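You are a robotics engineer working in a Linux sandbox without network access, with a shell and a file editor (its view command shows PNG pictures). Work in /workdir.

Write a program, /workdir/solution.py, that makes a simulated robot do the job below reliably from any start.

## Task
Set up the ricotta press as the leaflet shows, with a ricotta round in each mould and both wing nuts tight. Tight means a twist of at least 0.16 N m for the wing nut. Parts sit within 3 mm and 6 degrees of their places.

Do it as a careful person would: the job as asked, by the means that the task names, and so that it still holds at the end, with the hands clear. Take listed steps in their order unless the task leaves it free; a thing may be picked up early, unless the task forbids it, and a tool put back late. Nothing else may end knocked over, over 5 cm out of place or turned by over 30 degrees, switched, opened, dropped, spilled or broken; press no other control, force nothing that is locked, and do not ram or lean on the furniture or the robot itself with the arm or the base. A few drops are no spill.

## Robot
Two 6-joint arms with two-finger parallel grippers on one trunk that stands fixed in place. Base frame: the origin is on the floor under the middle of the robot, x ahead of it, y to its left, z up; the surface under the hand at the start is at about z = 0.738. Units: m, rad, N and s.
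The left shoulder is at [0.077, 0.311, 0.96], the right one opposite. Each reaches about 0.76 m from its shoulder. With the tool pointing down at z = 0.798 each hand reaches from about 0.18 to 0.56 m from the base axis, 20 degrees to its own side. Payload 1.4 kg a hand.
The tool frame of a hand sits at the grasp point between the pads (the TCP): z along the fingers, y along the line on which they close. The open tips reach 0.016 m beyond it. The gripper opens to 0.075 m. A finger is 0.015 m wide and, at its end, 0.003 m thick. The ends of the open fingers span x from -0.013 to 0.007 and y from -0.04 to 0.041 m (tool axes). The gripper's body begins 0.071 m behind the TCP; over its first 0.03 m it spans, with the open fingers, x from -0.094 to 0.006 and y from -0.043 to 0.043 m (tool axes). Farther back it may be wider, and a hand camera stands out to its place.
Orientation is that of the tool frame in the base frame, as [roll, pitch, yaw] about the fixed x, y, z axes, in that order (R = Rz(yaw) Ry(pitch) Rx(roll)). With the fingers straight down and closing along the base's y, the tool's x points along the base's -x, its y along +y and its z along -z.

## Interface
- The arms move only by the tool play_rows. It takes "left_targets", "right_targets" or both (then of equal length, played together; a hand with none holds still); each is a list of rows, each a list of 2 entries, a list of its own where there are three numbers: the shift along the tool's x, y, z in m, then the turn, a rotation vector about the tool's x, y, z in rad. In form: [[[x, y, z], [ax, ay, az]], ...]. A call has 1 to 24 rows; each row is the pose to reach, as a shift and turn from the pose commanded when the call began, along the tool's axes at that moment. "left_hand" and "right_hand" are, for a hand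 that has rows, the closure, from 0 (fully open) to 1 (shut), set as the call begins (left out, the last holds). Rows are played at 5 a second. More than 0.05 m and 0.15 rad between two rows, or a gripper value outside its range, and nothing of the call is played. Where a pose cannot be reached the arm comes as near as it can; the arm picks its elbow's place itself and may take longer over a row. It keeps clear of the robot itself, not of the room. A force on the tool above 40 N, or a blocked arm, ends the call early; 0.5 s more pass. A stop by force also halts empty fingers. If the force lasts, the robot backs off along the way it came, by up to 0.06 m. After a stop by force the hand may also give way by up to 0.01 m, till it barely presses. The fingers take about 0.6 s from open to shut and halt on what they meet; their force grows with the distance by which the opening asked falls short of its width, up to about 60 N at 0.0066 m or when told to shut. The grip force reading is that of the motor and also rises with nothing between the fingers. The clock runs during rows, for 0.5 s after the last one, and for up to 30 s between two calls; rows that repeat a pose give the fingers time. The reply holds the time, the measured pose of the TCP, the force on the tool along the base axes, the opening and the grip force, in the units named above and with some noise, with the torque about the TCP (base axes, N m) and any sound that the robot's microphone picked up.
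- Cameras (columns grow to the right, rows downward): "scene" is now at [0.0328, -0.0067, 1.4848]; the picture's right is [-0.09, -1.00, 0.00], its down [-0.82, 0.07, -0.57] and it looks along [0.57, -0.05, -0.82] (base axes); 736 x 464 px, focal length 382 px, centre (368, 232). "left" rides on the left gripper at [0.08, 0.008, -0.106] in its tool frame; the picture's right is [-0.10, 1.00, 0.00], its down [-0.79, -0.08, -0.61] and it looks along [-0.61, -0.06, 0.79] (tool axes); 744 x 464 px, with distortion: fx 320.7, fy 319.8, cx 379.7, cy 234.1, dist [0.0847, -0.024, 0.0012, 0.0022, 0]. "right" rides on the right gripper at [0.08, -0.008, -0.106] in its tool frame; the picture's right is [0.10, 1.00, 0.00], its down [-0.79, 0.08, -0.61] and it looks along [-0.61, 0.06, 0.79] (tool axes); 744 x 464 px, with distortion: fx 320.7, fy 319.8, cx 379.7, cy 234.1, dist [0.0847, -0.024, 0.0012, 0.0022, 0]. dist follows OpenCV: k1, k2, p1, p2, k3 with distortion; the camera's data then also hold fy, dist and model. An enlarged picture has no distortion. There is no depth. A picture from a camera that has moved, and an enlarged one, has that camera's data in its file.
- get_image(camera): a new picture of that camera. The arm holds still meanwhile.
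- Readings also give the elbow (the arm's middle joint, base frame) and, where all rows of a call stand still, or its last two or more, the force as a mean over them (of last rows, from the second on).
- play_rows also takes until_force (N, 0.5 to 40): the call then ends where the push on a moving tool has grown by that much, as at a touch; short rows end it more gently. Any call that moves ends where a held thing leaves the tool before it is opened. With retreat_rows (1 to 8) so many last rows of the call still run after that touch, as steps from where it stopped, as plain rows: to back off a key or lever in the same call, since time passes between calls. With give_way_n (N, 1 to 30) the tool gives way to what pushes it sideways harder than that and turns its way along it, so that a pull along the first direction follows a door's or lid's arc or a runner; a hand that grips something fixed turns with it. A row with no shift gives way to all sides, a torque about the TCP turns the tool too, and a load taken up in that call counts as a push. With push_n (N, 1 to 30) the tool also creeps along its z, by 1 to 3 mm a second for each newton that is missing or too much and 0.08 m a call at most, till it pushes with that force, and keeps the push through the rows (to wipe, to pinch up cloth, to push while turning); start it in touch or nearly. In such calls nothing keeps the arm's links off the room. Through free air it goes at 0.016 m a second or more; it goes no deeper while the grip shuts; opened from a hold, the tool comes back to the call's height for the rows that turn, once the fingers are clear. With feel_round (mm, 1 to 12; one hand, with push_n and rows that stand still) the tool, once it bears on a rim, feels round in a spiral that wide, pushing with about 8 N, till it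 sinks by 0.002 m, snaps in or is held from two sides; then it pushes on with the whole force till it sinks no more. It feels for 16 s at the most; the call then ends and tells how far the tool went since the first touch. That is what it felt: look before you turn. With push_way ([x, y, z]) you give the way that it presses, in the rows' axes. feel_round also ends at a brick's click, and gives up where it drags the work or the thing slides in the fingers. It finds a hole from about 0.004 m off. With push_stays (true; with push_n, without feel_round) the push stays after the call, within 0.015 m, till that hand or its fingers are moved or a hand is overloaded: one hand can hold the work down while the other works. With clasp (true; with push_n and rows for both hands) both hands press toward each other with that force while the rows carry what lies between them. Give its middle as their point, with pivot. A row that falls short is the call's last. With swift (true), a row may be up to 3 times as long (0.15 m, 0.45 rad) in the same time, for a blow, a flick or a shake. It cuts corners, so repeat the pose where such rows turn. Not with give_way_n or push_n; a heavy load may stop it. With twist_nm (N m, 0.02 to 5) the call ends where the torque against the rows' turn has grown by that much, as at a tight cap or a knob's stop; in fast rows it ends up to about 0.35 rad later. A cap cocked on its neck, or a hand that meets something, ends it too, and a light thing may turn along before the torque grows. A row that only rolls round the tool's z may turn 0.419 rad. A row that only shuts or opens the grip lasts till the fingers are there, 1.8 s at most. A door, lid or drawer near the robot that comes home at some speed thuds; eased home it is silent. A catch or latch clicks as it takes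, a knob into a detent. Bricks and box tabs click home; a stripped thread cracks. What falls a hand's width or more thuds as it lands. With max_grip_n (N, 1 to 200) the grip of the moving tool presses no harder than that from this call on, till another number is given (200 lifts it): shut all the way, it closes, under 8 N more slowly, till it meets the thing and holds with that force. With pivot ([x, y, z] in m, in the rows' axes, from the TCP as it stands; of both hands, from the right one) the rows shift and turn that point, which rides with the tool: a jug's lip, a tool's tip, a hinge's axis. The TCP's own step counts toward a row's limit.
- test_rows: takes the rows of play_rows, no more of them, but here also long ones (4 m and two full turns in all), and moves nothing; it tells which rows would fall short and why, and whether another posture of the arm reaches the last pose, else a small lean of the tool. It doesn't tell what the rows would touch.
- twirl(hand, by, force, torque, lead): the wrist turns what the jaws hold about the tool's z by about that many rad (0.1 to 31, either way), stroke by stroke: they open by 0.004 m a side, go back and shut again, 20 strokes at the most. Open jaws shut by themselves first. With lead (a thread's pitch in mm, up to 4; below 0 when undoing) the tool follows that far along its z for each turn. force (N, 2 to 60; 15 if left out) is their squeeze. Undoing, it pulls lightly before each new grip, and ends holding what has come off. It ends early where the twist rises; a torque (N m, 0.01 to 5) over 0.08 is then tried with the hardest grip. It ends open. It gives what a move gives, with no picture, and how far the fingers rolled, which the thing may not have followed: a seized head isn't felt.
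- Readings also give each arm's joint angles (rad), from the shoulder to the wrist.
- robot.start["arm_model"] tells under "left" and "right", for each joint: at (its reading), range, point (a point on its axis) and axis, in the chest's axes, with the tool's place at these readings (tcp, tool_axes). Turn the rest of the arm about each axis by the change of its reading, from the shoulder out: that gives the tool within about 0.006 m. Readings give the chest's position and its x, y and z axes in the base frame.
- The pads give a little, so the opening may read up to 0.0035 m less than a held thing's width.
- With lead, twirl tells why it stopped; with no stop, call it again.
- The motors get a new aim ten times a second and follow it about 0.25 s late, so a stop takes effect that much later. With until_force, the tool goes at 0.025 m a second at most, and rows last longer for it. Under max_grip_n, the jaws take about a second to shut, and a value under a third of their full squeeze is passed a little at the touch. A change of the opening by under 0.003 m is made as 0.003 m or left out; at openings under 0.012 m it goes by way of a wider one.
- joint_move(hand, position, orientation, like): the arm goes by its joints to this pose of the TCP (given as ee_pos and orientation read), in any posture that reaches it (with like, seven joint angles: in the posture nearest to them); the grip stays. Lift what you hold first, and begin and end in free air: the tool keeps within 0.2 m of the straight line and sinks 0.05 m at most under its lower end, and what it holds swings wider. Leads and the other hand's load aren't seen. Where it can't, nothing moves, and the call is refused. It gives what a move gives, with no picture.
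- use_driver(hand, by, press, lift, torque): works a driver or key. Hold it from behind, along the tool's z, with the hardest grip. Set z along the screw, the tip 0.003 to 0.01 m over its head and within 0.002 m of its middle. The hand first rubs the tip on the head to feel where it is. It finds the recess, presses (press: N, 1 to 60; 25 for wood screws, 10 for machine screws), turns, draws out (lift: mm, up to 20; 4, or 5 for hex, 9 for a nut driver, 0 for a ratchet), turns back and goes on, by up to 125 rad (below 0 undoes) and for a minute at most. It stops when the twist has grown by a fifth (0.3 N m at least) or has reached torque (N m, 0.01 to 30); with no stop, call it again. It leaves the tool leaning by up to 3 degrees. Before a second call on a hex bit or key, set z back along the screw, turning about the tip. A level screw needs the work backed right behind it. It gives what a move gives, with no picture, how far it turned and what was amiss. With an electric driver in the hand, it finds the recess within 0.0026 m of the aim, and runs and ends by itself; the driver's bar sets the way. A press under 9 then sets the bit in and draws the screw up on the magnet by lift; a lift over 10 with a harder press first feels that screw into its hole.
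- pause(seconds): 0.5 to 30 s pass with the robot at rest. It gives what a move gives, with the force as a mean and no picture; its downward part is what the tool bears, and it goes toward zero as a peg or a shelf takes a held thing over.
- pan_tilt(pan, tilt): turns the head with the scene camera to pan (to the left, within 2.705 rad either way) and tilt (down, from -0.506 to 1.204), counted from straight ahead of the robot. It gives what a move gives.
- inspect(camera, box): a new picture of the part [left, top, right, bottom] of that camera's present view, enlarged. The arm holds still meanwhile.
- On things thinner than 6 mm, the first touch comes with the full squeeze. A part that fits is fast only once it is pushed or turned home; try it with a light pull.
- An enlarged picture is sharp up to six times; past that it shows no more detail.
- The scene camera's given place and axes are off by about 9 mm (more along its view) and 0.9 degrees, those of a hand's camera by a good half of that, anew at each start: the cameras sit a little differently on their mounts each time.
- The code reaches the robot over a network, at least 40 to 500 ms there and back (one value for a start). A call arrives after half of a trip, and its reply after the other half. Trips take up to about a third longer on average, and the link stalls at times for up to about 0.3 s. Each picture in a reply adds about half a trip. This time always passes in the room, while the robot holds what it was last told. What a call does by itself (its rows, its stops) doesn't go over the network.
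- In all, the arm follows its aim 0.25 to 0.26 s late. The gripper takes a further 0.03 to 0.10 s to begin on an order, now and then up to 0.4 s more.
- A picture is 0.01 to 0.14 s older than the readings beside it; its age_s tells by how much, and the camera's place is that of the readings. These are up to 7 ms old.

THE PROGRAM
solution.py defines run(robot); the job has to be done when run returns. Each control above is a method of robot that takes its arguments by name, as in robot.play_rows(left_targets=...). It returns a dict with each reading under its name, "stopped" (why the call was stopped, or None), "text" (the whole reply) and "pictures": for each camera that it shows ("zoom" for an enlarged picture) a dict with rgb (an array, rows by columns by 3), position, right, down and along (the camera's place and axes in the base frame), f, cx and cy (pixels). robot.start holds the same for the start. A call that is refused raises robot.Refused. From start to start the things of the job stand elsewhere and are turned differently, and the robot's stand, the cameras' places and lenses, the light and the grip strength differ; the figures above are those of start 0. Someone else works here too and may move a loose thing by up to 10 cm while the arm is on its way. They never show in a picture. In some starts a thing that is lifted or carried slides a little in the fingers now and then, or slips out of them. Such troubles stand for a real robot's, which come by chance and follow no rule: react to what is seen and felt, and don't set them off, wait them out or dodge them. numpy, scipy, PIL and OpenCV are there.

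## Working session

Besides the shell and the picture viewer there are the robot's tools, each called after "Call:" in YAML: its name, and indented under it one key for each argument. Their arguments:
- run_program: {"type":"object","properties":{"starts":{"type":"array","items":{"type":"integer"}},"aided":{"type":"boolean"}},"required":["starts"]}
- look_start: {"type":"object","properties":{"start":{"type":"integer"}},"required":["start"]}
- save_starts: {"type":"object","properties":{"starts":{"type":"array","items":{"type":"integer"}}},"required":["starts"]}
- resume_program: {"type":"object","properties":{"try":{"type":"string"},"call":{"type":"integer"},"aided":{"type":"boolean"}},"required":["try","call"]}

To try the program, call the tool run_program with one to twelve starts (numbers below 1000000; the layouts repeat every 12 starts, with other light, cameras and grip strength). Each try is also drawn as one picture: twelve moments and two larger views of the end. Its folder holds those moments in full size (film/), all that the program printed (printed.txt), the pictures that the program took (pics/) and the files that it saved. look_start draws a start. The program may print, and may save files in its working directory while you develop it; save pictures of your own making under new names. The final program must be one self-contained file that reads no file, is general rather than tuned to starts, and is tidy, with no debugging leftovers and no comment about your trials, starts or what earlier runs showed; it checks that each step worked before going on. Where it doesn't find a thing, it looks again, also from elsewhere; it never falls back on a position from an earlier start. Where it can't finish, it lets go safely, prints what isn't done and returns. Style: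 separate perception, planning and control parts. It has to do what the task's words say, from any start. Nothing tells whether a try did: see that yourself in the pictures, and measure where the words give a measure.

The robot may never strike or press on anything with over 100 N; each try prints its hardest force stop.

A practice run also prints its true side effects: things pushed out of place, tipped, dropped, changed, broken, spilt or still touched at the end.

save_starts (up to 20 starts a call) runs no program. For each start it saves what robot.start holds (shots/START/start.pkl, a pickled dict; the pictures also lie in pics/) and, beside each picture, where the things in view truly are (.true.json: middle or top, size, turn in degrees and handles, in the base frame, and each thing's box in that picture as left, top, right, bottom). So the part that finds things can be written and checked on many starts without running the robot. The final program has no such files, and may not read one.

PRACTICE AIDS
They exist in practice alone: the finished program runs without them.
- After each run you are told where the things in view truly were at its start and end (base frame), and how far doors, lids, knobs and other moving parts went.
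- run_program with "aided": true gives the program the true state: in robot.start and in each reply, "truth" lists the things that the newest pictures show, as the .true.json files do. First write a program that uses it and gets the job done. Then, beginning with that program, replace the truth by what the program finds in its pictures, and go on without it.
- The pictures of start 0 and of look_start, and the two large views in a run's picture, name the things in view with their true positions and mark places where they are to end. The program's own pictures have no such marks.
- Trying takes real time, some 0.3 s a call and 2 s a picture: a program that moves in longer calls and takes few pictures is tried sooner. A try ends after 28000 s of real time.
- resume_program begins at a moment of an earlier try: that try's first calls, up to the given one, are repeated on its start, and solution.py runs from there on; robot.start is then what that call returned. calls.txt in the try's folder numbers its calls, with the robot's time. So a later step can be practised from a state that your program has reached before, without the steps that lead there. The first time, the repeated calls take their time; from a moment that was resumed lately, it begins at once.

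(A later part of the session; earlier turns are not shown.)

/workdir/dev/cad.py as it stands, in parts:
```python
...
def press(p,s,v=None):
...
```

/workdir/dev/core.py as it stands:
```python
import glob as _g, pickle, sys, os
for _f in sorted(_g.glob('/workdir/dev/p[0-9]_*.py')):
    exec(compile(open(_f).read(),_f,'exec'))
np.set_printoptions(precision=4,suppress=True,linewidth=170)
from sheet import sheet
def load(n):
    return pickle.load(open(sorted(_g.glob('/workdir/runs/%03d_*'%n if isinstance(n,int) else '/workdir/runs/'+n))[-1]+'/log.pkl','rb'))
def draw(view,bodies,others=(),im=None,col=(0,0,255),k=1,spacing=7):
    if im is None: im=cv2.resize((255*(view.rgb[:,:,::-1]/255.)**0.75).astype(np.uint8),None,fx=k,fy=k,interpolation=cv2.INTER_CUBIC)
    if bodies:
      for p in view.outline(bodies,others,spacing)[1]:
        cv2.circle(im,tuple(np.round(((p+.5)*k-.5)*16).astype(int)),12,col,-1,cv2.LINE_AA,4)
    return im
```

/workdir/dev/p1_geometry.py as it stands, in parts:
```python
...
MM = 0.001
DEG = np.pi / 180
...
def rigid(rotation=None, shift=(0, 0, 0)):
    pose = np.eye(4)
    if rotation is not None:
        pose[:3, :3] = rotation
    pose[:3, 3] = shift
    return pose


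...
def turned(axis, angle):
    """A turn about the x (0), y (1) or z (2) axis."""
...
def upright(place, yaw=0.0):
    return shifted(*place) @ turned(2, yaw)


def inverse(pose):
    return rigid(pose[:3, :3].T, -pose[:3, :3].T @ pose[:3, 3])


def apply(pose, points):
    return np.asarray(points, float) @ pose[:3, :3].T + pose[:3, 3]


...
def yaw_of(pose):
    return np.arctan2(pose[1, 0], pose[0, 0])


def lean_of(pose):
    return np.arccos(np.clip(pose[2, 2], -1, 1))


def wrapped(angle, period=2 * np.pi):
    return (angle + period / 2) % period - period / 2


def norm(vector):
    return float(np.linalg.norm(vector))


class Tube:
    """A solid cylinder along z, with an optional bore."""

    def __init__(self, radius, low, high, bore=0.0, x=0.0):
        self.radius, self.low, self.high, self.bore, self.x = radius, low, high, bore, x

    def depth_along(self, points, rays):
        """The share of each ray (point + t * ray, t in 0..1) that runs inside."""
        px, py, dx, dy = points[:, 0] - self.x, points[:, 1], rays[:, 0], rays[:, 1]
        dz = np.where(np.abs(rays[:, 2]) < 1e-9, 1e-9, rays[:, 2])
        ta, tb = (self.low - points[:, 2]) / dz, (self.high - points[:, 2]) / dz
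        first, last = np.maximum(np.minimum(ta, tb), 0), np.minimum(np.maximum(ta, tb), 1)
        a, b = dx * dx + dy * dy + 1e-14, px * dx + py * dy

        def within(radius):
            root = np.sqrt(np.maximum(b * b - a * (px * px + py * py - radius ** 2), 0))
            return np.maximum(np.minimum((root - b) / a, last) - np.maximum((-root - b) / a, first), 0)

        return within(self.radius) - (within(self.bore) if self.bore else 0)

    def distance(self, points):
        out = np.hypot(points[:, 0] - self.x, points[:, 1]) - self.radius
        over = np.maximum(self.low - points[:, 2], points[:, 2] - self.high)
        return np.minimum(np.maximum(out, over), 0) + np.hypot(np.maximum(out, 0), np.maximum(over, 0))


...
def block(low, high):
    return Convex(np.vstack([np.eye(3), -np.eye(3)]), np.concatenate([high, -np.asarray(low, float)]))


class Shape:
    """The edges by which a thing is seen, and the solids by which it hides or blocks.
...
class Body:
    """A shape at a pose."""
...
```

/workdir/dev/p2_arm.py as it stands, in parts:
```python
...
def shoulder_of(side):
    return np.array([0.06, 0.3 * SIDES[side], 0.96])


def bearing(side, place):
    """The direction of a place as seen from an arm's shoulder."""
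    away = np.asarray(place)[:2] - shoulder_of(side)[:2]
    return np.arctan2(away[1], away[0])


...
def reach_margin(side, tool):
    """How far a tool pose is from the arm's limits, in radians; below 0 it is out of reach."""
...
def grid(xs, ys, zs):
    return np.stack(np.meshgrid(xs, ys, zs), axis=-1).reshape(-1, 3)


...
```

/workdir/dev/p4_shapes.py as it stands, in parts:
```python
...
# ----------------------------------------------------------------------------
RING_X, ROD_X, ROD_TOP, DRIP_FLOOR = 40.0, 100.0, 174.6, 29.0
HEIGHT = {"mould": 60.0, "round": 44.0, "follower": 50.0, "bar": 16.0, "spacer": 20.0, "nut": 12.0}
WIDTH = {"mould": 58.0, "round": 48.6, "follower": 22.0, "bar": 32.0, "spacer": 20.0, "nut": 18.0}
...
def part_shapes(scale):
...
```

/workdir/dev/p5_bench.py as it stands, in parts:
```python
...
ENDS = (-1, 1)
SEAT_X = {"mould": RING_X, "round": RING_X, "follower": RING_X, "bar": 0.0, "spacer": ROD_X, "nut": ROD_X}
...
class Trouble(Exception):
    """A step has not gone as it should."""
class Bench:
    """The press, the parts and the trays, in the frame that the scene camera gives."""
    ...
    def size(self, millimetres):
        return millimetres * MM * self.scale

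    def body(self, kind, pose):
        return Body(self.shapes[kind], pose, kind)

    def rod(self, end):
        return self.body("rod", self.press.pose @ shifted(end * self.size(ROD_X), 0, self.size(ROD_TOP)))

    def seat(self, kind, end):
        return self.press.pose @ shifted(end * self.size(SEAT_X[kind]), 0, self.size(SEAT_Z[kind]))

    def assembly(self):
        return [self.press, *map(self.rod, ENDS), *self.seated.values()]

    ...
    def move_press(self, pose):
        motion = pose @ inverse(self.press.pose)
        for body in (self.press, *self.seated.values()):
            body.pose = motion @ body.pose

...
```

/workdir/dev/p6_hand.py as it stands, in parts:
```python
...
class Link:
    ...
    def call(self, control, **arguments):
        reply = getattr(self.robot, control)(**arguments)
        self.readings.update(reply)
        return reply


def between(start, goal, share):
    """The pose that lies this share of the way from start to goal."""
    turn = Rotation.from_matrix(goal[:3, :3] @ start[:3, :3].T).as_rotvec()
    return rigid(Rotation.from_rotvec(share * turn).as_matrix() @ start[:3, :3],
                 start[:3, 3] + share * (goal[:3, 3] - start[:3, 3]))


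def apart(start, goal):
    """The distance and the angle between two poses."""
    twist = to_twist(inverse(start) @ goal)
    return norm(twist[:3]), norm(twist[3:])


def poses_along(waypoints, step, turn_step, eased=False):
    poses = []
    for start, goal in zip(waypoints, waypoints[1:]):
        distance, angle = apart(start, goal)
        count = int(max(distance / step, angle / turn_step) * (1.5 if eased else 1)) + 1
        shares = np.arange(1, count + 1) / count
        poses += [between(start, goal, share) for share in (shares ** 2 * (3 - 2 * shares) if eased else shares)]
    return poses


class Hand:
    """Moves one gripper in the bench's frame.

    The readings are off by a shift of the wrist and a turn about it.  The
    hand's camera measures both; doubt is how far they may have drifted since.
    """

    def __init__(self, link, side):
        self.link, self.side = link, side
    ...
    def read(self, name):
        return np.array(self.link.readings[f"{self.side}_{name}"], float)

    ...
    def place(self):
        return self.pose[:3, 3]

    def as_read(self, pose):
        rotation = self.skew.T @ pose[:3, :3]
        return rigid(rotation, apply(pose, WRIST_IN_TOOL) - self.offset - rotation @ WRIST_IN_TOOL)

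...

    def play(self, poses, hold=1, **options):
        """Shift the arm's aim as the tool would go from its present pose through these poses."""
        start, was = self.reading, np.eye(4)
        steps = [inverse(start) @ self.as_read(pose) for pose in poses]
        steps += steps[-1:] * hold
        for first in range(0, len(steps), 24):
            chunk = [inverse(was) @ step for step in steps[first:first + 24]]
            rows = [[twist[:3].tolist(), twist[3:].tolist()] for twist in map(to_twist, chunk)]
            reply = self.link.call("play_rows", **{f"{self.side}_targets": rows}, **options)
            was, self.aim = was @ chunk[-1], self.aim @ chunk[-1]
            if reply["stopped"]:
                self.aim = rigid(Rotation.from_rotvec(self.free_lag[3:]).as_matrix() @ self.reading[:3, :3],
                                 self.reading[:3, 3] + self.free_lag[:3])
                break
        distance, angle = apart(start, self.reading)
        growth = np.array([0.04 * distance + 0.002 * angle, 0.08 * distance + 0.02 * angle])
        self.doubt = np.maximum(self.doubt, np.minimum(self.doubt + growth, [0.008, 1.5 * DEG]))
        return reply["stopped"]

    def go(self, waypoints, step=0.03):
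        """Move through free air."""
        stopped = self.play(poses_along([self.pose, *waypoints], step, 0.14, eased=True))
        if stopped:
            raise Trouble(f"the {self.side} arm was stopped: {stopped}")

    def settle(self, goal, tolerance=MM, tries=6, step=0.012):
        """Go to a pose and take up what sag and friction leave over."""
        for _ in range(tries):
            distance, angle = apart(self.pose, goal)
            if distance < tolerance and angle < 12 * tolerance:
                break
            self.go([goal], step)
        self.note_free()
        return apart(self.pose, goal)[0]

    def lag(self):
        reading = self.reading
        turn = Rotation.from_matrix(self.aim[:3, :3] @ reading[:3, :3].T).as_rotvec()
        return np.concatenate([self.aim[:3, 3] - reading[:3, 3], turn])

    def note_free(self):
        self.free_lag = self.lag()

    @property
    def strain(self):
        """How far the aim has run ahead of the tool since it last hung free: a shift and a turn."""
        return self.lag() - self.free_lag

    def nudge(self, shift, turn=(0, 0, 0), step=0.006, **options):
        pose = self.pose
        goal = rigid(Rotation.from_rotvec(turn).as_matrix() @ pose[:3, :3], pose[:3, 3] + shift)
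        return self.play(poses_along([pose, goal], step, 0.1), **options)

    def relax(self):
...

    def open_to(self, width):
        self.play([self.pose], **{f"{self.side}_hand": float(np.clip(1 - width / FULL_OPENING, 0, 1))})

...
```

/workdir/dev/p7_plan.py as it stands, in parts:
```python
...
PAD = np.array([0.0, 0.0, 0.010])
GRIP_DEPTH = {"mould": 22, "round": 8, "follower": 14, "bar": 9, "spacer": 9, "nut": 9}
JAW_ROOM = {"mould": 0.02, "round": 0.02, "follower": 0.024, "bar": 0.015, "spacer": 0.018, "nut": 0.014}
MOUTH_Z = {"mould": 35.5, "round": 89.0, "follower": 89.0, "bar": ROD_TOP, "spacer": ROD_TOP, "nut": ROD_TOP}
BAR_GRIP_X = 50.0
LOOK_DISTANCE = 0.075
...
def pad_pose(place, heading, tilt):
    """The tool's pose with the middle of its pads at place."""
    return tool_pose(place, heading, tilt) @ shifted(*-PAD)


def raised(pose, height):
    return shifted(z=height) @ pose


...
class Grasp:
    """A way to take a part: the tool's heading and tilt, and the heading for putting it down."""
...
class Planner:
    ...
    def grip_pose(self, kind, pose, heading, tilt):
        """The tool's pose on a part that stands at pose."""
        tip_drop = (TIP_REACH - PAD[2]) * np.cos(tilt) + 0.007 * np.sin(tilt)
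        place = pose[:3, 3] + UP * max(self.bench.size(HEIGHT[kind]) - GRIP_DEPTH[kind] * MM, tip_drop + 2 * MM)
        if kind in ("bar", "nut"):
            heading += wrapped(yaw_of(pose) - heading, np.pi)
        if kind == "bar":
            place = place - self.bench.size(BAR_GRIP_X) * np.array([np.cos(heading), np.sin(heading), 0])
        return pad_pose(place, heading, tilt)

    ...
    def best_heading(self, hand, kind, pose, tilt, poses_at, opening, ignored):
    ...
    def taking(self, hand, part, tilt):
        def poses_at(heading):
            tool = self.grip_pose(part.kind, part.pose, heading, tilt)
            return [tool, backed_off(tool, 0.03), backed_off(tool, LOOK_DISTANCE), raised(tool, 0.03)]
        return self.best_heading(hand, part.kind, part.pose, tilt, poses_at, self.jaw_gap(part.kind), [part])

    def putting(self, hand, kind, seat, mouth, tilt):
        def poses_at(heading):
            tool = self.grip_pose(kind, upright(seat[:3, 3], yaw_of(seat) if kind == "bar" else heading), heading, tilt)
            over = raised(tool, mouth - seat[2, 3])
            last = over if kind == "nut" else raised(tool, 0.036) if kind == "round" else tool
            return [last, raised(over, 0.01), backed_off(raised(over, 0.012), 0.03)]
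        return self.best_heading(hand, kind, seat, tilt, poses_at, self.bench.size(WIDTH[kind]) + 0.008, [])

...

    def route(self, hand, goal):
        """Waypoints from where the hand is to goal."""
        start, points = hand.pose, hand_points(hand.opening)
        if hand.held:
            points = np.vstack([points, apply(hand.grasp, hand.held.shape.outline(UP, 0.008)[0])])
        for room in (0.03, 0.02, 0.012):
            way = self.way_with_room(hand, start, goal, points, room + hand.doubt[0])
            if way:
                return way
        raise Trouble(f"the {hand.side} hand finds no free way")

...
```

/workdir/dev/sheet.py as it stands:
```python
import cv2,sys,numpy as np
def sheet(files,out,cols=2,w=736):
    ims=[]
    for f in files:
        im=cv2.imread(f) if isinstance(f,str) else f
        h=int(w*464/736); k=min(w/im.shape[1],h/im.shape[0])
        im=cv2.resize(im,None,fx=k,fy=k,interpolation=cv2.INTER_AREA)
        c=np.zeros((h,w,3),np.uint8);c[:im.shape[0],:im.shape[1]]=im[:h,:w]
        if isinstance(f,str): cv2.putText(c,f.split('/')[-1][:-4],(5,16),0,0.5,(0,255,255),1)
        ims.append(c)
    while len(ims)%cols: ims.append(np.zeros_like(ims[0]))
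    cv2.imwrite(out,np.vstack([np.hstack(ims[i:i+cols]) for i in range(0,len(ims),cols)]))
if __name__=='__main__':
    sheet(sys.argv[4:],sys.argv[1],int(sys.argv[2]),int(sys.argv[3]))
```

View /tmp/a.png

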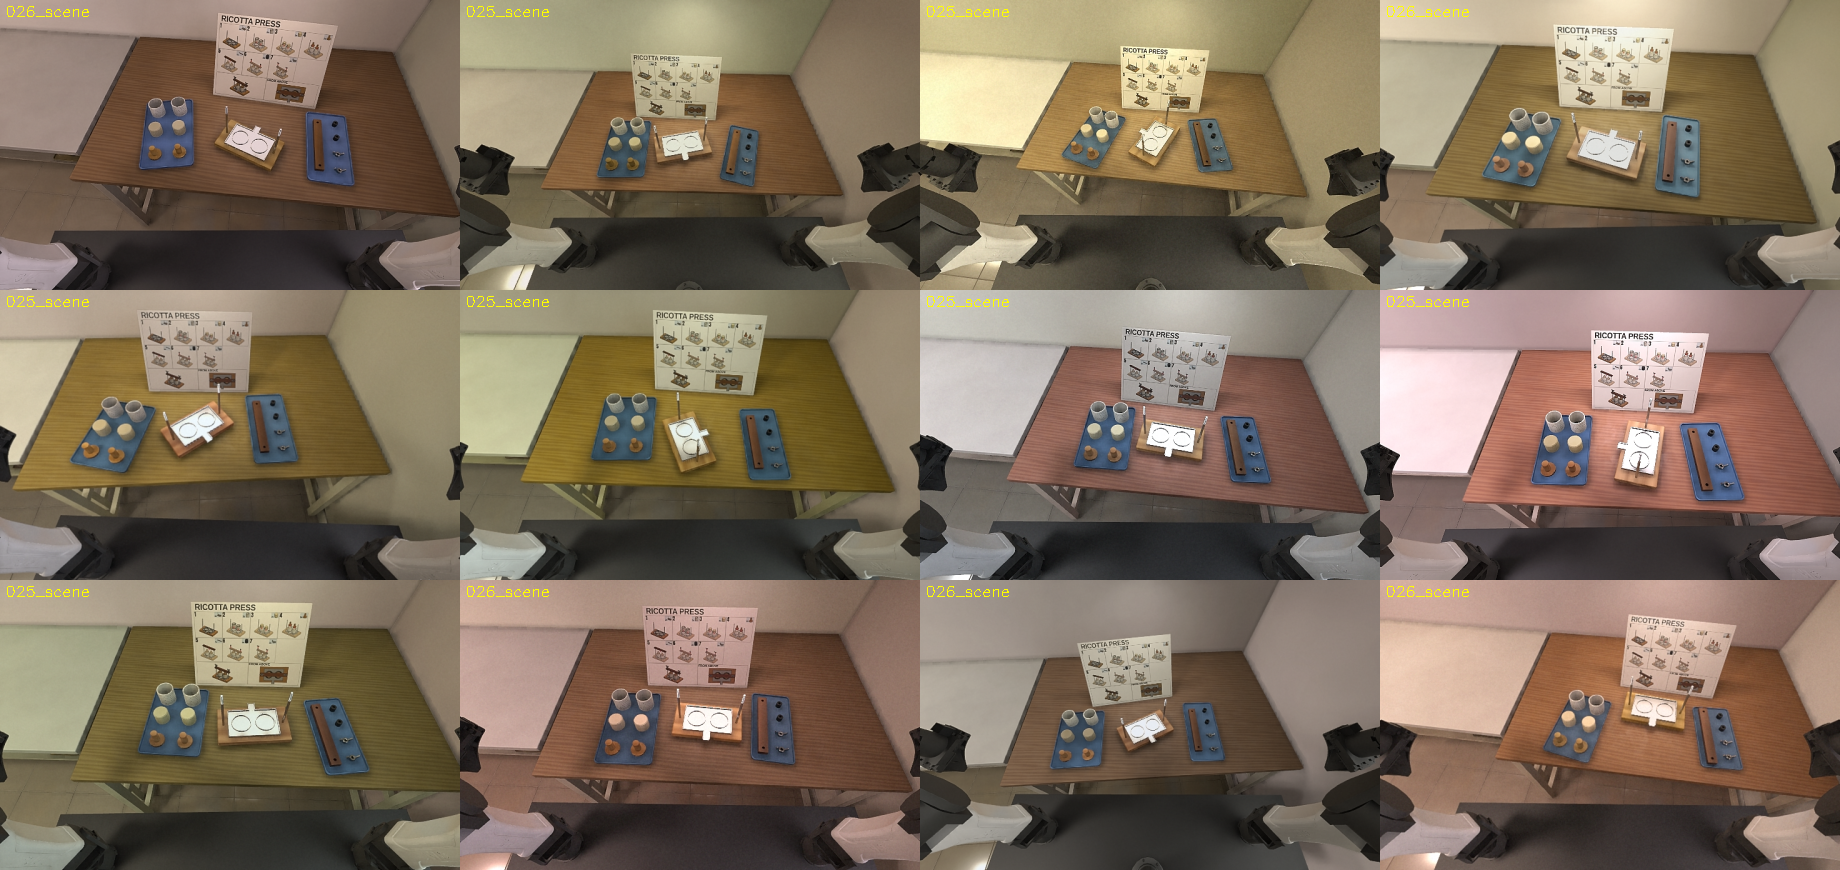

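```bash
cd /workdir/dev; python3 - <<'E'
import re
s=open('p6_hand.py').read()
a=s.index('    def play(self, poses');b=s.index('    def lag(self):')
s=s[:a]+'''    def play(self, poses, hold=1, **options):
        """Shift the arm's aim as the tool would go from its present pose through these poses."""
        start, was = self.reading, np.eye(4)
        steps = [inverse(start) @ self.as_read(pose) for pose in poses]
        steps += steps[-1:] * hold
        for first in range(0, len(steps), 24):
            chunk = [inverse(was) @ step for step in steps[first:first + 24]]
            rows = [[twist[:3].tolist(), twist[3:].tolist()] for twist in map(to_twist, chunk)]
            reply = self.link.call("play_rows", **{f"{self.side}_targets": rows}, **options)
            was, self.aim = was @ chunk[-1], self.aim @ chunk[-1]
            if reply["stopped"] or "out of reach" in reply["text"]:
                self.aim = displaced(self.reading, self.free_lag)
            if reply["stopped"]:
                break
        distance, angle = apart(start, self.reading)
        growth = np.array([0.04 * distance + 0.002 * angle, 0.08 * distance + 0.02 * angle])
        self.doubt = np.maximum(self.doubt, np.minimum(self.doubt + growth, [0.008, 1.5 * DEG]))
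        return reply["stopped"]

    def go(self, waypoints, step=0.03, ending=()):
        """Move through free air."""
        stopped = self.play([*poses_along([self.pose, *waypoints], step, 0.14, eased=True), *ending])
        if stopped:
            raise Trouble(f"the {self.side} arm was stopped: {stopped}")

    def settle(self, goal, tolerance=2 * MM, lever=0.04, tries=4):
        """Go to a pose; a dying shake at the end frees the joints of their friction."""
        for _ in range(tries):
            aim = displaced(goal, -self.strain)
            self.go([aim], 0.014, shaken(aim))
            self.free_lag = self.lag()
            miss = difference(goal, self.pose)
            if norm(miss[:3] * [1, 1, 0.4]) < tolerance and norm(miss[3:] * [0.5, 0.5, 1]) * lever < tolerance:
                break

'''+s[b:]
a=s.index('    def lag(self):');b=s.index('    def open_to(')
s=s[:a]+'''    def lag(self):
        return difference(self.aim, self.reading)

    @property
    def strain(self):
        """How far the aim has run ahead of the tool since it last hung free: a shift and a turn."""
        return self.lag() - self.free_lag

    def nudge(self, shift, turn=(0, 0, 0), step=0.006, **options):
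        goal = displaced(self.pose, np.concatenate([shift, turn]))
        return self.play(poses_along([self.pose, goal], step, 0.1), **options)

    def relax(self):
        """Take the strain out of the arm."""
        strain = self.strain
        self.nudge(-strain[:3], -strain[3:])

'''+s[b:]
s=s.replace('''def poses_along(''','''def difference(goal, start):
    """The shift and the turn, along the bench's axes, that lead from start to goal."""
    turn = Rotation.from_matrix(goal[:3, :3] @ start[:3, :3].T).as_rotvec()
    return np.concatenate([goal[:3, 3] - start[:3, 3], turn])


def displaced(pose, by):
    return rigid(Rotation.from_rotvec(by[3:]).as_matrix() @ pose[:3, :3], pose[:3, 3] + by[:3])


def shaken(pose, size=1.0):
    """A dying shake about a pose."""
    way = size * np.array([MM, MM, MM, 0.002, 0.002, 0.002])
    return [displaced(pose, swing * way) for swing in (6, -5, 4, -3, 2, -1.2, 0)]


def poses_along(''')
s=s.replace('''    turn = Rotation.from_matrix(goal[:3, :3] @ start[:3, :3].T).as_rotvec()
    return rigid(Rotation.from_rotvec(share * turn).as_matrix() @ start[:3, :3],
                 start[:3, 3] + share * (goal[:3, 3] - start[:3, 3]))
''','''    return displaced(start, share * difference(goal, start))
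''')
# move pose helpers to geometry
a=s.index('def between(');b=s.index('class Hand:')
helpers=s[a:b];s=s[:a]+s[b:]
open('p6_hand.py','w').write(s)
g=open('p1_geometry.py').read()
g=g.replace('class Tube:',helpers+'''def swung(pose, centre, angle):
    """The pose turned about the vertical through centre."""
    return rigid(None, centre) @ turned(2, angle) @ rigid(None, -np.asarray(centre)) @ pose


def level(angle):
    return np.array([np.cos(angle), np.sin(angle), 0.0])


class Tube:''')
open('p1_geometry.py','w').write(g)
E
cat > p7b_haul.py <<'E'
E
rm p7b_haul.py
cat >> p7_plan.py <<'E'


class HaulPlanner:
    """Plans how to draw the loose press to where both arms reach all over it.

    Lifted a little by one rod, the press trails its other end like a barrow.
    A state is its x, y and yaw; a move is the end held, a turn and an advance.
    """

    MOVES = grid(ENDS, np.arange(-80, 81, 5) * DEG, np.arange(-0.015, 0.17, 0.015))
    CELL = 0.005

    def __init__(self, bench):
        self.bench = bench
        self.start = np.array([*bench.press.place[:2], yaw_of(bench.press.pose)])
        rim = grid(np.linspace(-120, 120, 7), np.linspace(-68, 68, 5), [0])[:, :2]
        self.rim = bench.size(rim[(np.abs(rim) == [120, 68]).any(axis=1)])
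        self.room = self.map_room()
        self.least_room = min(0.02, self.room_at(self.start[None])[0] - 0.003)
        self.deepest = self.points(self.start[None], self.rim)[..., 0].max() + 0.005
        self.fronts = [min(corners_of(tray), key=lambda corner: corner[0]) for tray in bench.trays]

    def map_room(self):
        bench = self.bench
        xs, ys = (np.arange(low, high, self.CELL) for low, high in WORK_AREA.T)
        points = grid(xs, ys, [bench.table + 3 * MM])
        gaps = [body.distance(points) for body in [*bench.trays, *bench.loose]]
        return np.min([np.ones(len(points)), *gaps], axis=0).reshape(len(ys), len(xs)).T

    @staticmethod
    def points(states, local):
        cos, sin = np.cos(states[:, 2:]), np.sin(states[:, 2:])
        x, y = np.transpose(local)
        return np.stack([states[:, :1] + cos * x - sin * y, states[:, 1:2] + sin * x + cos * y], axis=-1)

    def room_at(self, states):
        cells = np.round((self.points(states, self.rim) - WORK_AREA[0]) / self.CELL).astype(int)
        cells = np.clip(cells, 0, np.array(self.room.shape) - 1)
        return self.room[cells[..., 0], cells[..., 1]].min(axis=1)

    def hauled(self, states, moves, share=1.0):
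        end, turn, advance = moves[:, 0], share * moves[:, 1], share * moves[:, 2]
        yaws = states[:, 2] + np.outer([0, 0.5, 1], turn)
        lengths = end * np.array([-self.bench.size(120) + 0 * turn, advance, self.bench.size(120) + 0 * turn])
        shift = np.column_stack([(lengths * np.cos(yaws)).sum(axis=0), (lengths * np.sin(yaws)).sum(axis=0), turn])
        return states + shift

    def rods(self, states):
        return self.points(states, [(end * self.bench.size(ROD_X), 0) for end in ENDS])

    def misfit(self, states):
        """By how many metres the rods and rings lie beyond the easy reach of the arms."""
        rods = self.rods(states)
        left, right = (np.linalg.norm(rods - shoulder_of(side)[:2], axis=2) for side in SIDES)
        is_left = rods[..., 1] > rods[:, ::-1, 1]
        own, other = np.where(is_left, left, right), np.where(is_left, right - 0.52, left - 0.55)
        askew = np.abs(wrapped(states[:, 2] - np.pi / 2, np.pi)) - 10 * DEG
        return (np.maximum(own - 0.4, 0) + 0.5 * np.maximum(other, 0)).sum(axis=1) + 0.06 * np.maximum(askew, 0)

    def on_table(self, states):
        """The trays stand on the table, so whatever lies behind their fronts does too."""
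        rods = self.rods(states)
        if len(self.fronts) == 2:
            a, b = self.fronts
            front = a[0] + (rods[..., 1] - a[1]) * (b[0] - a[0]) / (b[1] - a[1])
        else:
            front = 0.37
        nearest = min(0.025, np.min(self.rods(self.start[None])[..., 0] - np.mean(front)))
        return (rods[..., 0] - front).min(axis=1) >= nearest

    def effort(self, states, moves):
        """What each move costs; infinite where it cannot be made."""
        possible, reaches = np.ones(len(states), bool), []
        for share in np.linspace(0, 1, 6):
            now = self.hauled(states, moves, share)
            held = self.rods(now)[np.arange(len(now)), (moves[:, 0] > 0).astype(int)]
            reaches.append([np.linalg.norm(held - shoulder_of(side)[:2], axis=1) for side in SIDES])
            if share:
                possible &= (self.room_at(now) >= self.least_room) & self.on_table(now)
                possible &= self.points(now, self.rim)[..., 0].max(axis=1) <= self.deepest
        reach = np.max(reaches, axis=0).min(axis=0)
        cost = 0.008 + 0.003 * np.abs(moves[:, 1]) + 0.02 * np.abs(moves[:, 2]) + 0.15 * np.maximum(reach - 0.54, 0)
        return np.where(possible & (reach < 0.61), cost, np.inf)

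    def next_move(self):
        """The end to hold and the press's poses along the first move of the best plan; None if it stands well."""
        states, spent, firsts = self.start[None], np.zeros(1), None
        best, least = None, self.misfit(states)[0] - 0.004
        for _ in range(4):
            origin, move = (index.ravel() for index in np.indices((len(states), len(self.MOVES))))
            reached = self.hauled(states[origin], self.MOVES[move])
            misfit = self.misfit(reached)
            keep = np.flatnonzero(self.on_table(reached))
            keep = keep[np.argsort(misfit[keep] + spent[origin[keep]])[:40000]]
            total = spent[origin[keep]] + self.effort(states[origin[keep]], self.MOVES[move[keep]])
            order = np.argsort(total + misfit[keep])[:min(500, np.isfinite(total).sum())]
            if not len(order):
                break
            keep = keep[order]
            states, spent, firsts = reached[keep], total[order], move[keep] if firsts is None else firsts[origin[keep]]
            if spent[0] + misfit[keep[0]] < least:
                best, least = self.MOVES[firsts[0]], spent[0] + misfit[keep[0]]
        if best is None:
            return None
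        path = [self.hauled(self.start[None], best[None], share)[0] for share in np.linspace(0, 1, 9)]
        return int(best[0]), [upright((x, y, self.bench.table), yaw) for x, y, yaw in path]


def corners_of(tray):
    x, y = tray.shape.solids[0].offsets[:2]
    return apply(tray.pose, grid([-x, x], [-y, y], [0]))
E
cat > truthbench.py <<'E'
from core import *
import json
NAME={'cheese mould':'mould','ricotta round':'round','wooden follower':'follower','pressing bar':'bar','rod spacer':'spacer','wing nut':'nut','press base':'press'}
def truth_bench(n):
    T=json.load(open('/workdir/shots/%d/pics/000_scene.true.json'%n))['things'];b=Bench()
    p=[t for t in T if t['name']=='press base'][0];b.scale=p['size'][0]/.24;b.shapes=part_shapes(b.scale);b.table=p['foot_top_z'][0]
    for t in T:
        pose=upright([*t['centre'][:2],t['foot_top_z'][0]],t['yaw']*DEG)
        if t is p: b.press=b.body('press',pose)
        elif t['name'] in NAME: b.loose.append(b.body(NAME[t['name']],pose))
        elif 'tray' in t['name']:
            x,y=t['size'][0]/2,t['size'][1]/2
            b.trays.append(Body(Shape(solids=[block([-x,-y,0],[x,y,TRAY_FLOOR])]),pose,'tray'))
    return b
E
cat > /tmp/h1.py <<'E'
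import sys,time;sys.path.insert(0,'/workdir/dev')
from truthbench import *
for n in range(12):
    b=truth_bench(n);t=time.time();out=[]
    for k in range(6):
        H=HaulPlanner(b);m=H.next_move()
        out.append('(%.3f %.3f %d m%.3f)'%(*H.start[:2],H.start[2]/DEG,H.misfit(H.start[None])[0]))
        if m is None: break
        out.append('e%d'%m[0]);b.move_press(m[1][-1])
    print(n,len(b.loose),*out,'%.1fs'%(time.time()-t))
    pickle.dump(b,open('/tmp/b%d.pkl'%n,'wb'))
E
python3 /tmp/h1.py
```

```text
0 11 (0.494 -0.077 60 m0.246) e-1 (0.454 -0.123 55 m0.218) e1 (0.402 -0.017 96 m0.002) 2.9s
1 11 (0.501 0.029 -78 m0.232) e1 (0.424 0.021 -112 m0.089) e-1 (0.368 0.017 -88 m0.000) 2.2s
2 11 (0.535 -0.015 149 m0.389) e1 (0.487 0.047 139 m0.256) e-1 (0.407 -0.010 94 m0.001) 2.6s
3 11 (0.453 0.010 71 m0.128) e1 (0.387 0.015 101 m0.006) 1.8s
4 11 (0.509 0.125 -51 m0.317) e-1 (0.452 0.154 -41 m0.293) e1 (0.389 0.072 -86 m0.058) 2.6s
5 11 (0.471 0.001 20 m0.290) e-1 (0.465 -0.049 40 m0.226) e1 (0.387 -0.008 85 m0.000) 2.6s
6 11 (0.493 -0.075 -102 m0.222) e-1 (0.438 -0.075 -77 m0.108) e1 (0.395 -0.078 -97 m0.057) e-1 (0.385 -0.062 -92 m0.026) 3.2s
7 11 (0.447 -0.099 166 m0.308) e-1 (0.433 -0.044 -169 m0.265) e1 (0.414 -0.112 -144 m0.208) e-1 (0.323 -0.074 -99 m0.000) 3.4s
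8 11 (0.488 -0.076 92 m0.208) e-1 (0.407 -0.085 57 m0.128) e1 (0.366 -0.037 82 m0.000) 2.6s
9 11 (0.482 -0.056 -96 m0.186) e1 (0.440 -0.044 -116 m0.127) e-1 (0.387 -0.031 -91 m0.000) 2.5s
10 11 (0.471 0.014 -62 m0.176) e-1 (0.462 0.009 -56 m0.161) e1 (0.404 -0.010 -86 m0.000) 2.9s
11 11 (0.566 -0.177 -102 m0.463) e1 (0.475 -0.156 -142 m0.323) e-1 (0.367 -0.106 -87 m0.050) e1 (0.355 -0.091 -92 m0.026) 3.2s
```

```bash
cd /workdir/dev; python3 - <<'E'
s=open('p7_plan.py').read()
s=s.replace('''GRIP_DEPTH = {"mould": 22, "round": 8, "follower": 14, "bar": 9, "spacer": 9, "nut": 9}
JAW_ROOM = {"mould": 0.02, "round": 0.02, "follower": 0.024, "bar": 0.015, "spacer": 0.018, "nut": 0.014}
MOUTH_Z = {"mould": 35.5, "round": 89.0, "follower": 89.0, "bar": ROD_TOP, "spacer": ROD_TOP, "nut": ROD_TOP}
''','''GRIP_DEPTH = {"mould": 22, "round": 10, "follower": 14, "bar": 6, "spacer": 9, "nut": 4}
JAW_ROOM = {"mould": 0.02, "round": 0.02, "follower": 0.024, "bar": 0.013, "spacer": 0.018, "nut": 0.014}
PEEK = {"bar": (0.0, 0.028, 0.01), "spacer": (0.006, 0.009, 0.014), "nut": (0.006, 0.009, 0.014)}
''')
s=s.replace("tip_drop + 2 * MM)","tip_drop + 3 * MM)")
a=s.index('    def putting(');b=s.index('    def route(')
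s=s[:a]+'''    def peek_place(self, hand, kind, mouth, heading):
        """Where to hold a part so that the camera sees both it and the mouth of its seat."""
        ahead, aside, up = PEEK.get(kind, (0.0, 0.0, 0.014))
        inward = np.sign(wrapped(heading - bearing(hand.side, mouth))) or 1
        return mouth + ahead * level(heading) + inward * aside * level(heading + np.pi / 2) + up * UP

    def putting(self, hand, kind, seat, mouth, tilt):
        def poses_at(heading):
            def holding(place):
                return self.grip_pose(kind, upright(place, yaw_of(seat) if kind == "bar" else heading), heading, tilt)
            lowest = {"nut": mouth - 0.006 * UP, "round": mouth - 0.024 * UP}.get(kind, seat[:3, 3])
            return [holding(lowest), holding(mouth + 0.01 * UP), holding(self.peek_place(hand, kind, mouth, heading))]
        return self.best_heading(hand, kind, seat, tilt, poses_at, self.bench.size(WIDTH[kind]) + 0.01, [])

    def grasp(self, hand, part, seat, mouth):
        """The best way for this hand to take a part to a seat with its mouth at that place."""
        grasps = []
        for tilt in np.arange(0, 46, 5) * DEG:
            worth, heading = self.taking(hand, part, tilt)
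            if worth > -0.2:
                more, onward = self.putting(hand, part.kind, seat, mouth, tilt)
                grasps.append(Grasp(heading, tilt, onward, min(worth, more) + 0.1 * max(worth, more) - 0.3 * tilt))
        return max(grasps, key=lambda grasp: grasp.worth, default=Grasp(0, 0, 0, -9))

    def hauling(self, hand, end, presses):
        """The tool's poses on a rod while the press goes through these poses, and the reach to spare."""
        def tools(tilt):
            places = [apply(press, [end * self.bench.size(ROD_X), 0, self.bench.size(ROD_TOP) - 0.05]) for press in presses]
            return [pad_pose(place - 0.005 * level(bearing(hand.side, place)), bearing(hand.side, place), tilt)
                    for place in places]

        def spare(tilt):
            poses = [raised(tool, 0.035) for tool in tools(tilt)]
            return min(0.25, *map(hand.margin, poses)) - 0.1 * tilt

        tilt = max(np.arange(10, 46, 5) * DEG, key=spare)
        return tools(tilt), spare(tilt)

    def turning(self, hand, nut):
        """The tilt at which this hand best swings through half a turn on a nut, and the reach to spare."""
        def spare(tilt):
            headings = bearing(hand.side, nut.place) + np.linspace(-95, 95, 9) * DEG
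            poses = [self.grip_pose("nut", upright(nut.place + 0.006 * UP, h), h, tilt) for h in headings]
            return min(0.2, *map(hand.margin, poses)) - 0.1 * tilt

        tilt = max(np.arange(0, 21, 5) * DEG, key=spare)
        return tilt, spare(tilt)

'''+s[b:]
s=s.replace("np.array([np.cos(heading), np.sin(heading), 0])","level(heading)")
open('p7_plan.py','w').write(s)
s=open('p5_bench.py').read()
s=s.replace('''    def assembly(self):''','''    def mouth(self, kind, end):
        """The place where the foot of a part enters its seat."""
        if kind in ("round", "follower"):
            return self.seated["mould", end].place + self.size(HEIGHT["mould"]) * UP
        return apply(self.press.pose, self.size(np.array([end * SEAT_X[kind], 0, RING_TOP if kind == "mould" else ROD_TOP])))

    def assembly(self):''')
open('p5_bench.py','w').write(s)
s=open('p4_shapes.py').read()
s=s.replace("RING_X, ROD_X, ROD_TOP, DRIP_FLOOR = 40.0, 100.0, 174.6, 29.0","RING_X, RING_TOP, ROD_X, ROD_TOP = 40.0, 35.5, 100.0, 174.6")
open('p4_shapes.py','w').write(s)
E
cat > /tmp/h2.py <<'E'
import sys,time;sys.path.insert(0,'/workdir/dev')
from truthbench import *
class FH:
    def __init__(s,side): s.side=side
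    def margin(s,p): return reach_margin(s.side,p)
H={s:FH(s) for s in SIDES}
for n in range(12):
    b=truth_bench(n);P=Planner(b);out=[];t=time.time()
    for k in range(6):
        m=HaulPlanner(b).next_move()
        if m is None: break
        r=max(((P.hauling(h,*m),h.side) for h in H.values()),key=lambda e:e[0][1]);out.append('%s%.2f/%d'%(r[1][0],r[0][1],lean_of(r[0][0][0]@FINGERS_DOWN)/DEG+.5));b.move_press(m[1][-1])
    for kind in SEAT_X:
        for end in ([0] if kind=='bar' else sorted(ENDS,key=lambda e:b.rod(e).place[1]*(1 if kind in('mould','round','follower') else -1))):
            g,h,p=max(((P.grasp(h,p,b.seat(kind,end),b.mouth(kind,end)),h,p) for h in H.values() for p in b.loose if p.kind==kind),key=lambda e:e[0].worth)
            out.append('%s:%s%.2f/%d/%d'%(kind[0],h.side[0],g.worth,g.tilt/DEG+.5,(g.onward-bearing(h.side,b.mouth(kind,end)))/DEG));b.loose.remove(p);b.seated[kind,end]=p.at(b.seat(kind,end))
    for end in ENDS:
        r=max((P.turning(h,b.seated['nut',end])[::-1] for h in H.values()));out.append('T%.2f/%d'%(r[0],r[1]/DEG+.5))
    print(n,*out,'%.0fs'%(time.time()-t))
E
python3 /tmp/h2.py
```

```text
0 r0.23/10 r0.22/20 m:l0.89/40/0 m:l-0.12/30/90 r:l-0.09/10/0 r:l-0.13/15/0 f:l0.83/15/29 f:l1.01/5/0 b:r0.66/15/56 s:r0.00/20/0 s:r0.02/15/0 n:r0.50/20/0 n:r0.55/5/0 T0.20/0 T0.20/0 9s
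1 r0.21/25 l0.23/10 m:l0.89/40/0 m:l0.41/20/-75 r:l0.34/5/-29 r:l0.44/0/0 f:l1.02/5/29 f:l1.10/0/0 b:r0.71/10/46 s:r0.04/25/0 s:r0.20/10/0 n:r0.50/30/0 n:r0.59/5/0 T0.20/0 T0.20/0 8s
2 l0.23/10 r0.19/35 m:l0.86/35/-15 m:l0.21/35/90 r:l0.29/15/0 r:l0.38/0/-29 f:l0.97/25/0 f:l1.07/5/0 b:r0.71/15/54 s:r0.01/25/0 s:r0.05/25/0 n:r0.47/30/0 n:r0.55/10/0 T0.19/5 T0.19/5 7s
3 l0.22/15 m:l0.89/30/-15 m:l0.58/15/-75 r:l0.38/0/90 r:l0.53/0/0 f:l0.97/10/45 f:l1.10/0/0 b:r0.67/15/57 s:r0.08/25/0 s:r0.30/5/0 n:r0.50/30/0 n:r0.57/10/0 T0.19/5 T0.20/0 8s
4 l0.23/10 l0.21/20 m:l0.89/40/0 m:l0.41/35/90 r:l0.25/0/-30 r:l0.28/0/0 f:l1.02/5/29 f:l1.10/0/0 b:r0.64/20/45 s:r-0.06/35/0 s:r-0.06/35/0 n:r0.43/40/0 n:r0.55/10/0 T0.20/0 T0.16/5 8s
5 r0.23/10 l0.20/30 m:l0.89/40/0 m:l0.45/35/90 r:l0.01/5/-29 r:l0.10/0/0 f:l0.97/10/45 f:l1.10/0/0 b:r0.68/10/43 s:r0.00/20/0 s:r0.05/5/0 n:r0.47/25/0 n:r0.57/0/0 T0.20/0 T0.20/0 8s
6 l0.21/25 r0.23/10 l0.23/10 m:l0.89/40/0 m:l0.20/35/90 r:l0.21/20/0 r:l0.34/5/0 f:l0.97/25/0 f:l1.05/10/0 b:r0.77/5/51 s:r0.15/15/0 s:r0.15/15/0 n:r0.52/20/0 n:r0.59/0/0 T0.19/5 T0.20/0 9s
7 r0.20/30 r0.23/10 r0.22/20 m:l0.86/40/0 m:l0.41/20/-75 r:l0.30/10/-30 r:l0.48/0/0 f:l0.97/25/0 f:l1.07/5/0 b:r0.83/0/40 s:r0.23/10/0 s:r0.36/0/0 n:r0.64/10/0 n:r0.68/0/0 T0.20/0 T0.20/0 10s
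8 r0.23/10 l0.22/20 m:l0.89/40/0 m:l0.41/35/90 r:l0.27/10/-29 r:l0.43/0/0 f:l0.97/15/29 f:l1.07/5/0 b:r0.78/5/41 s:r0.09/20/0 s:r0.30/0/0 n:r0.52/20/14 n:r0.60/0/0 T0.20/0 T0.19/5 9s
9 r0.23/10 l0.22/20 m:l0.89/40/0 m:l0.47/20/-75 r:l0.23/15/-29 r:l0.40/5/0 f:l0.97/20/-15 f:l1.07/5/0 b:r0.74/10/49 s:r0.05/25/0 s:r0.16/15/0 n:r0.49/25/0 n:r0.56/5/0 T0.19/5 T0.20/0 8s
10 l0.23/10 r0.22/20 m:l0.91/5/90 m:l0.96/5/-29 r:l0.03/0/90 r:l0.19/0/0 f:l0.97/20/-15 f:l1.07/5/0 b:r0.68/10/52 s:r-0.02/25/0 s:r0.01/15/0 n:r0.48/25/0 n:r0.56/0/-45 T0.20/0 T0.20/0 9s
11 r0.22/15 r0.20/30 r0.23/10 m:l0.86/35/-14 m:r0.71/45/29 r:l0.30/20/0 r:l0.47/5/0 f:l0.97/25/0 f:l1.05/10/0 b:r0.81/0/52 s:r0.25/10/0 s:r0.22/10/0 n:r0.49/10/0 n:r0.52/0/0 T0.19/5 T0.20/0 9s
```

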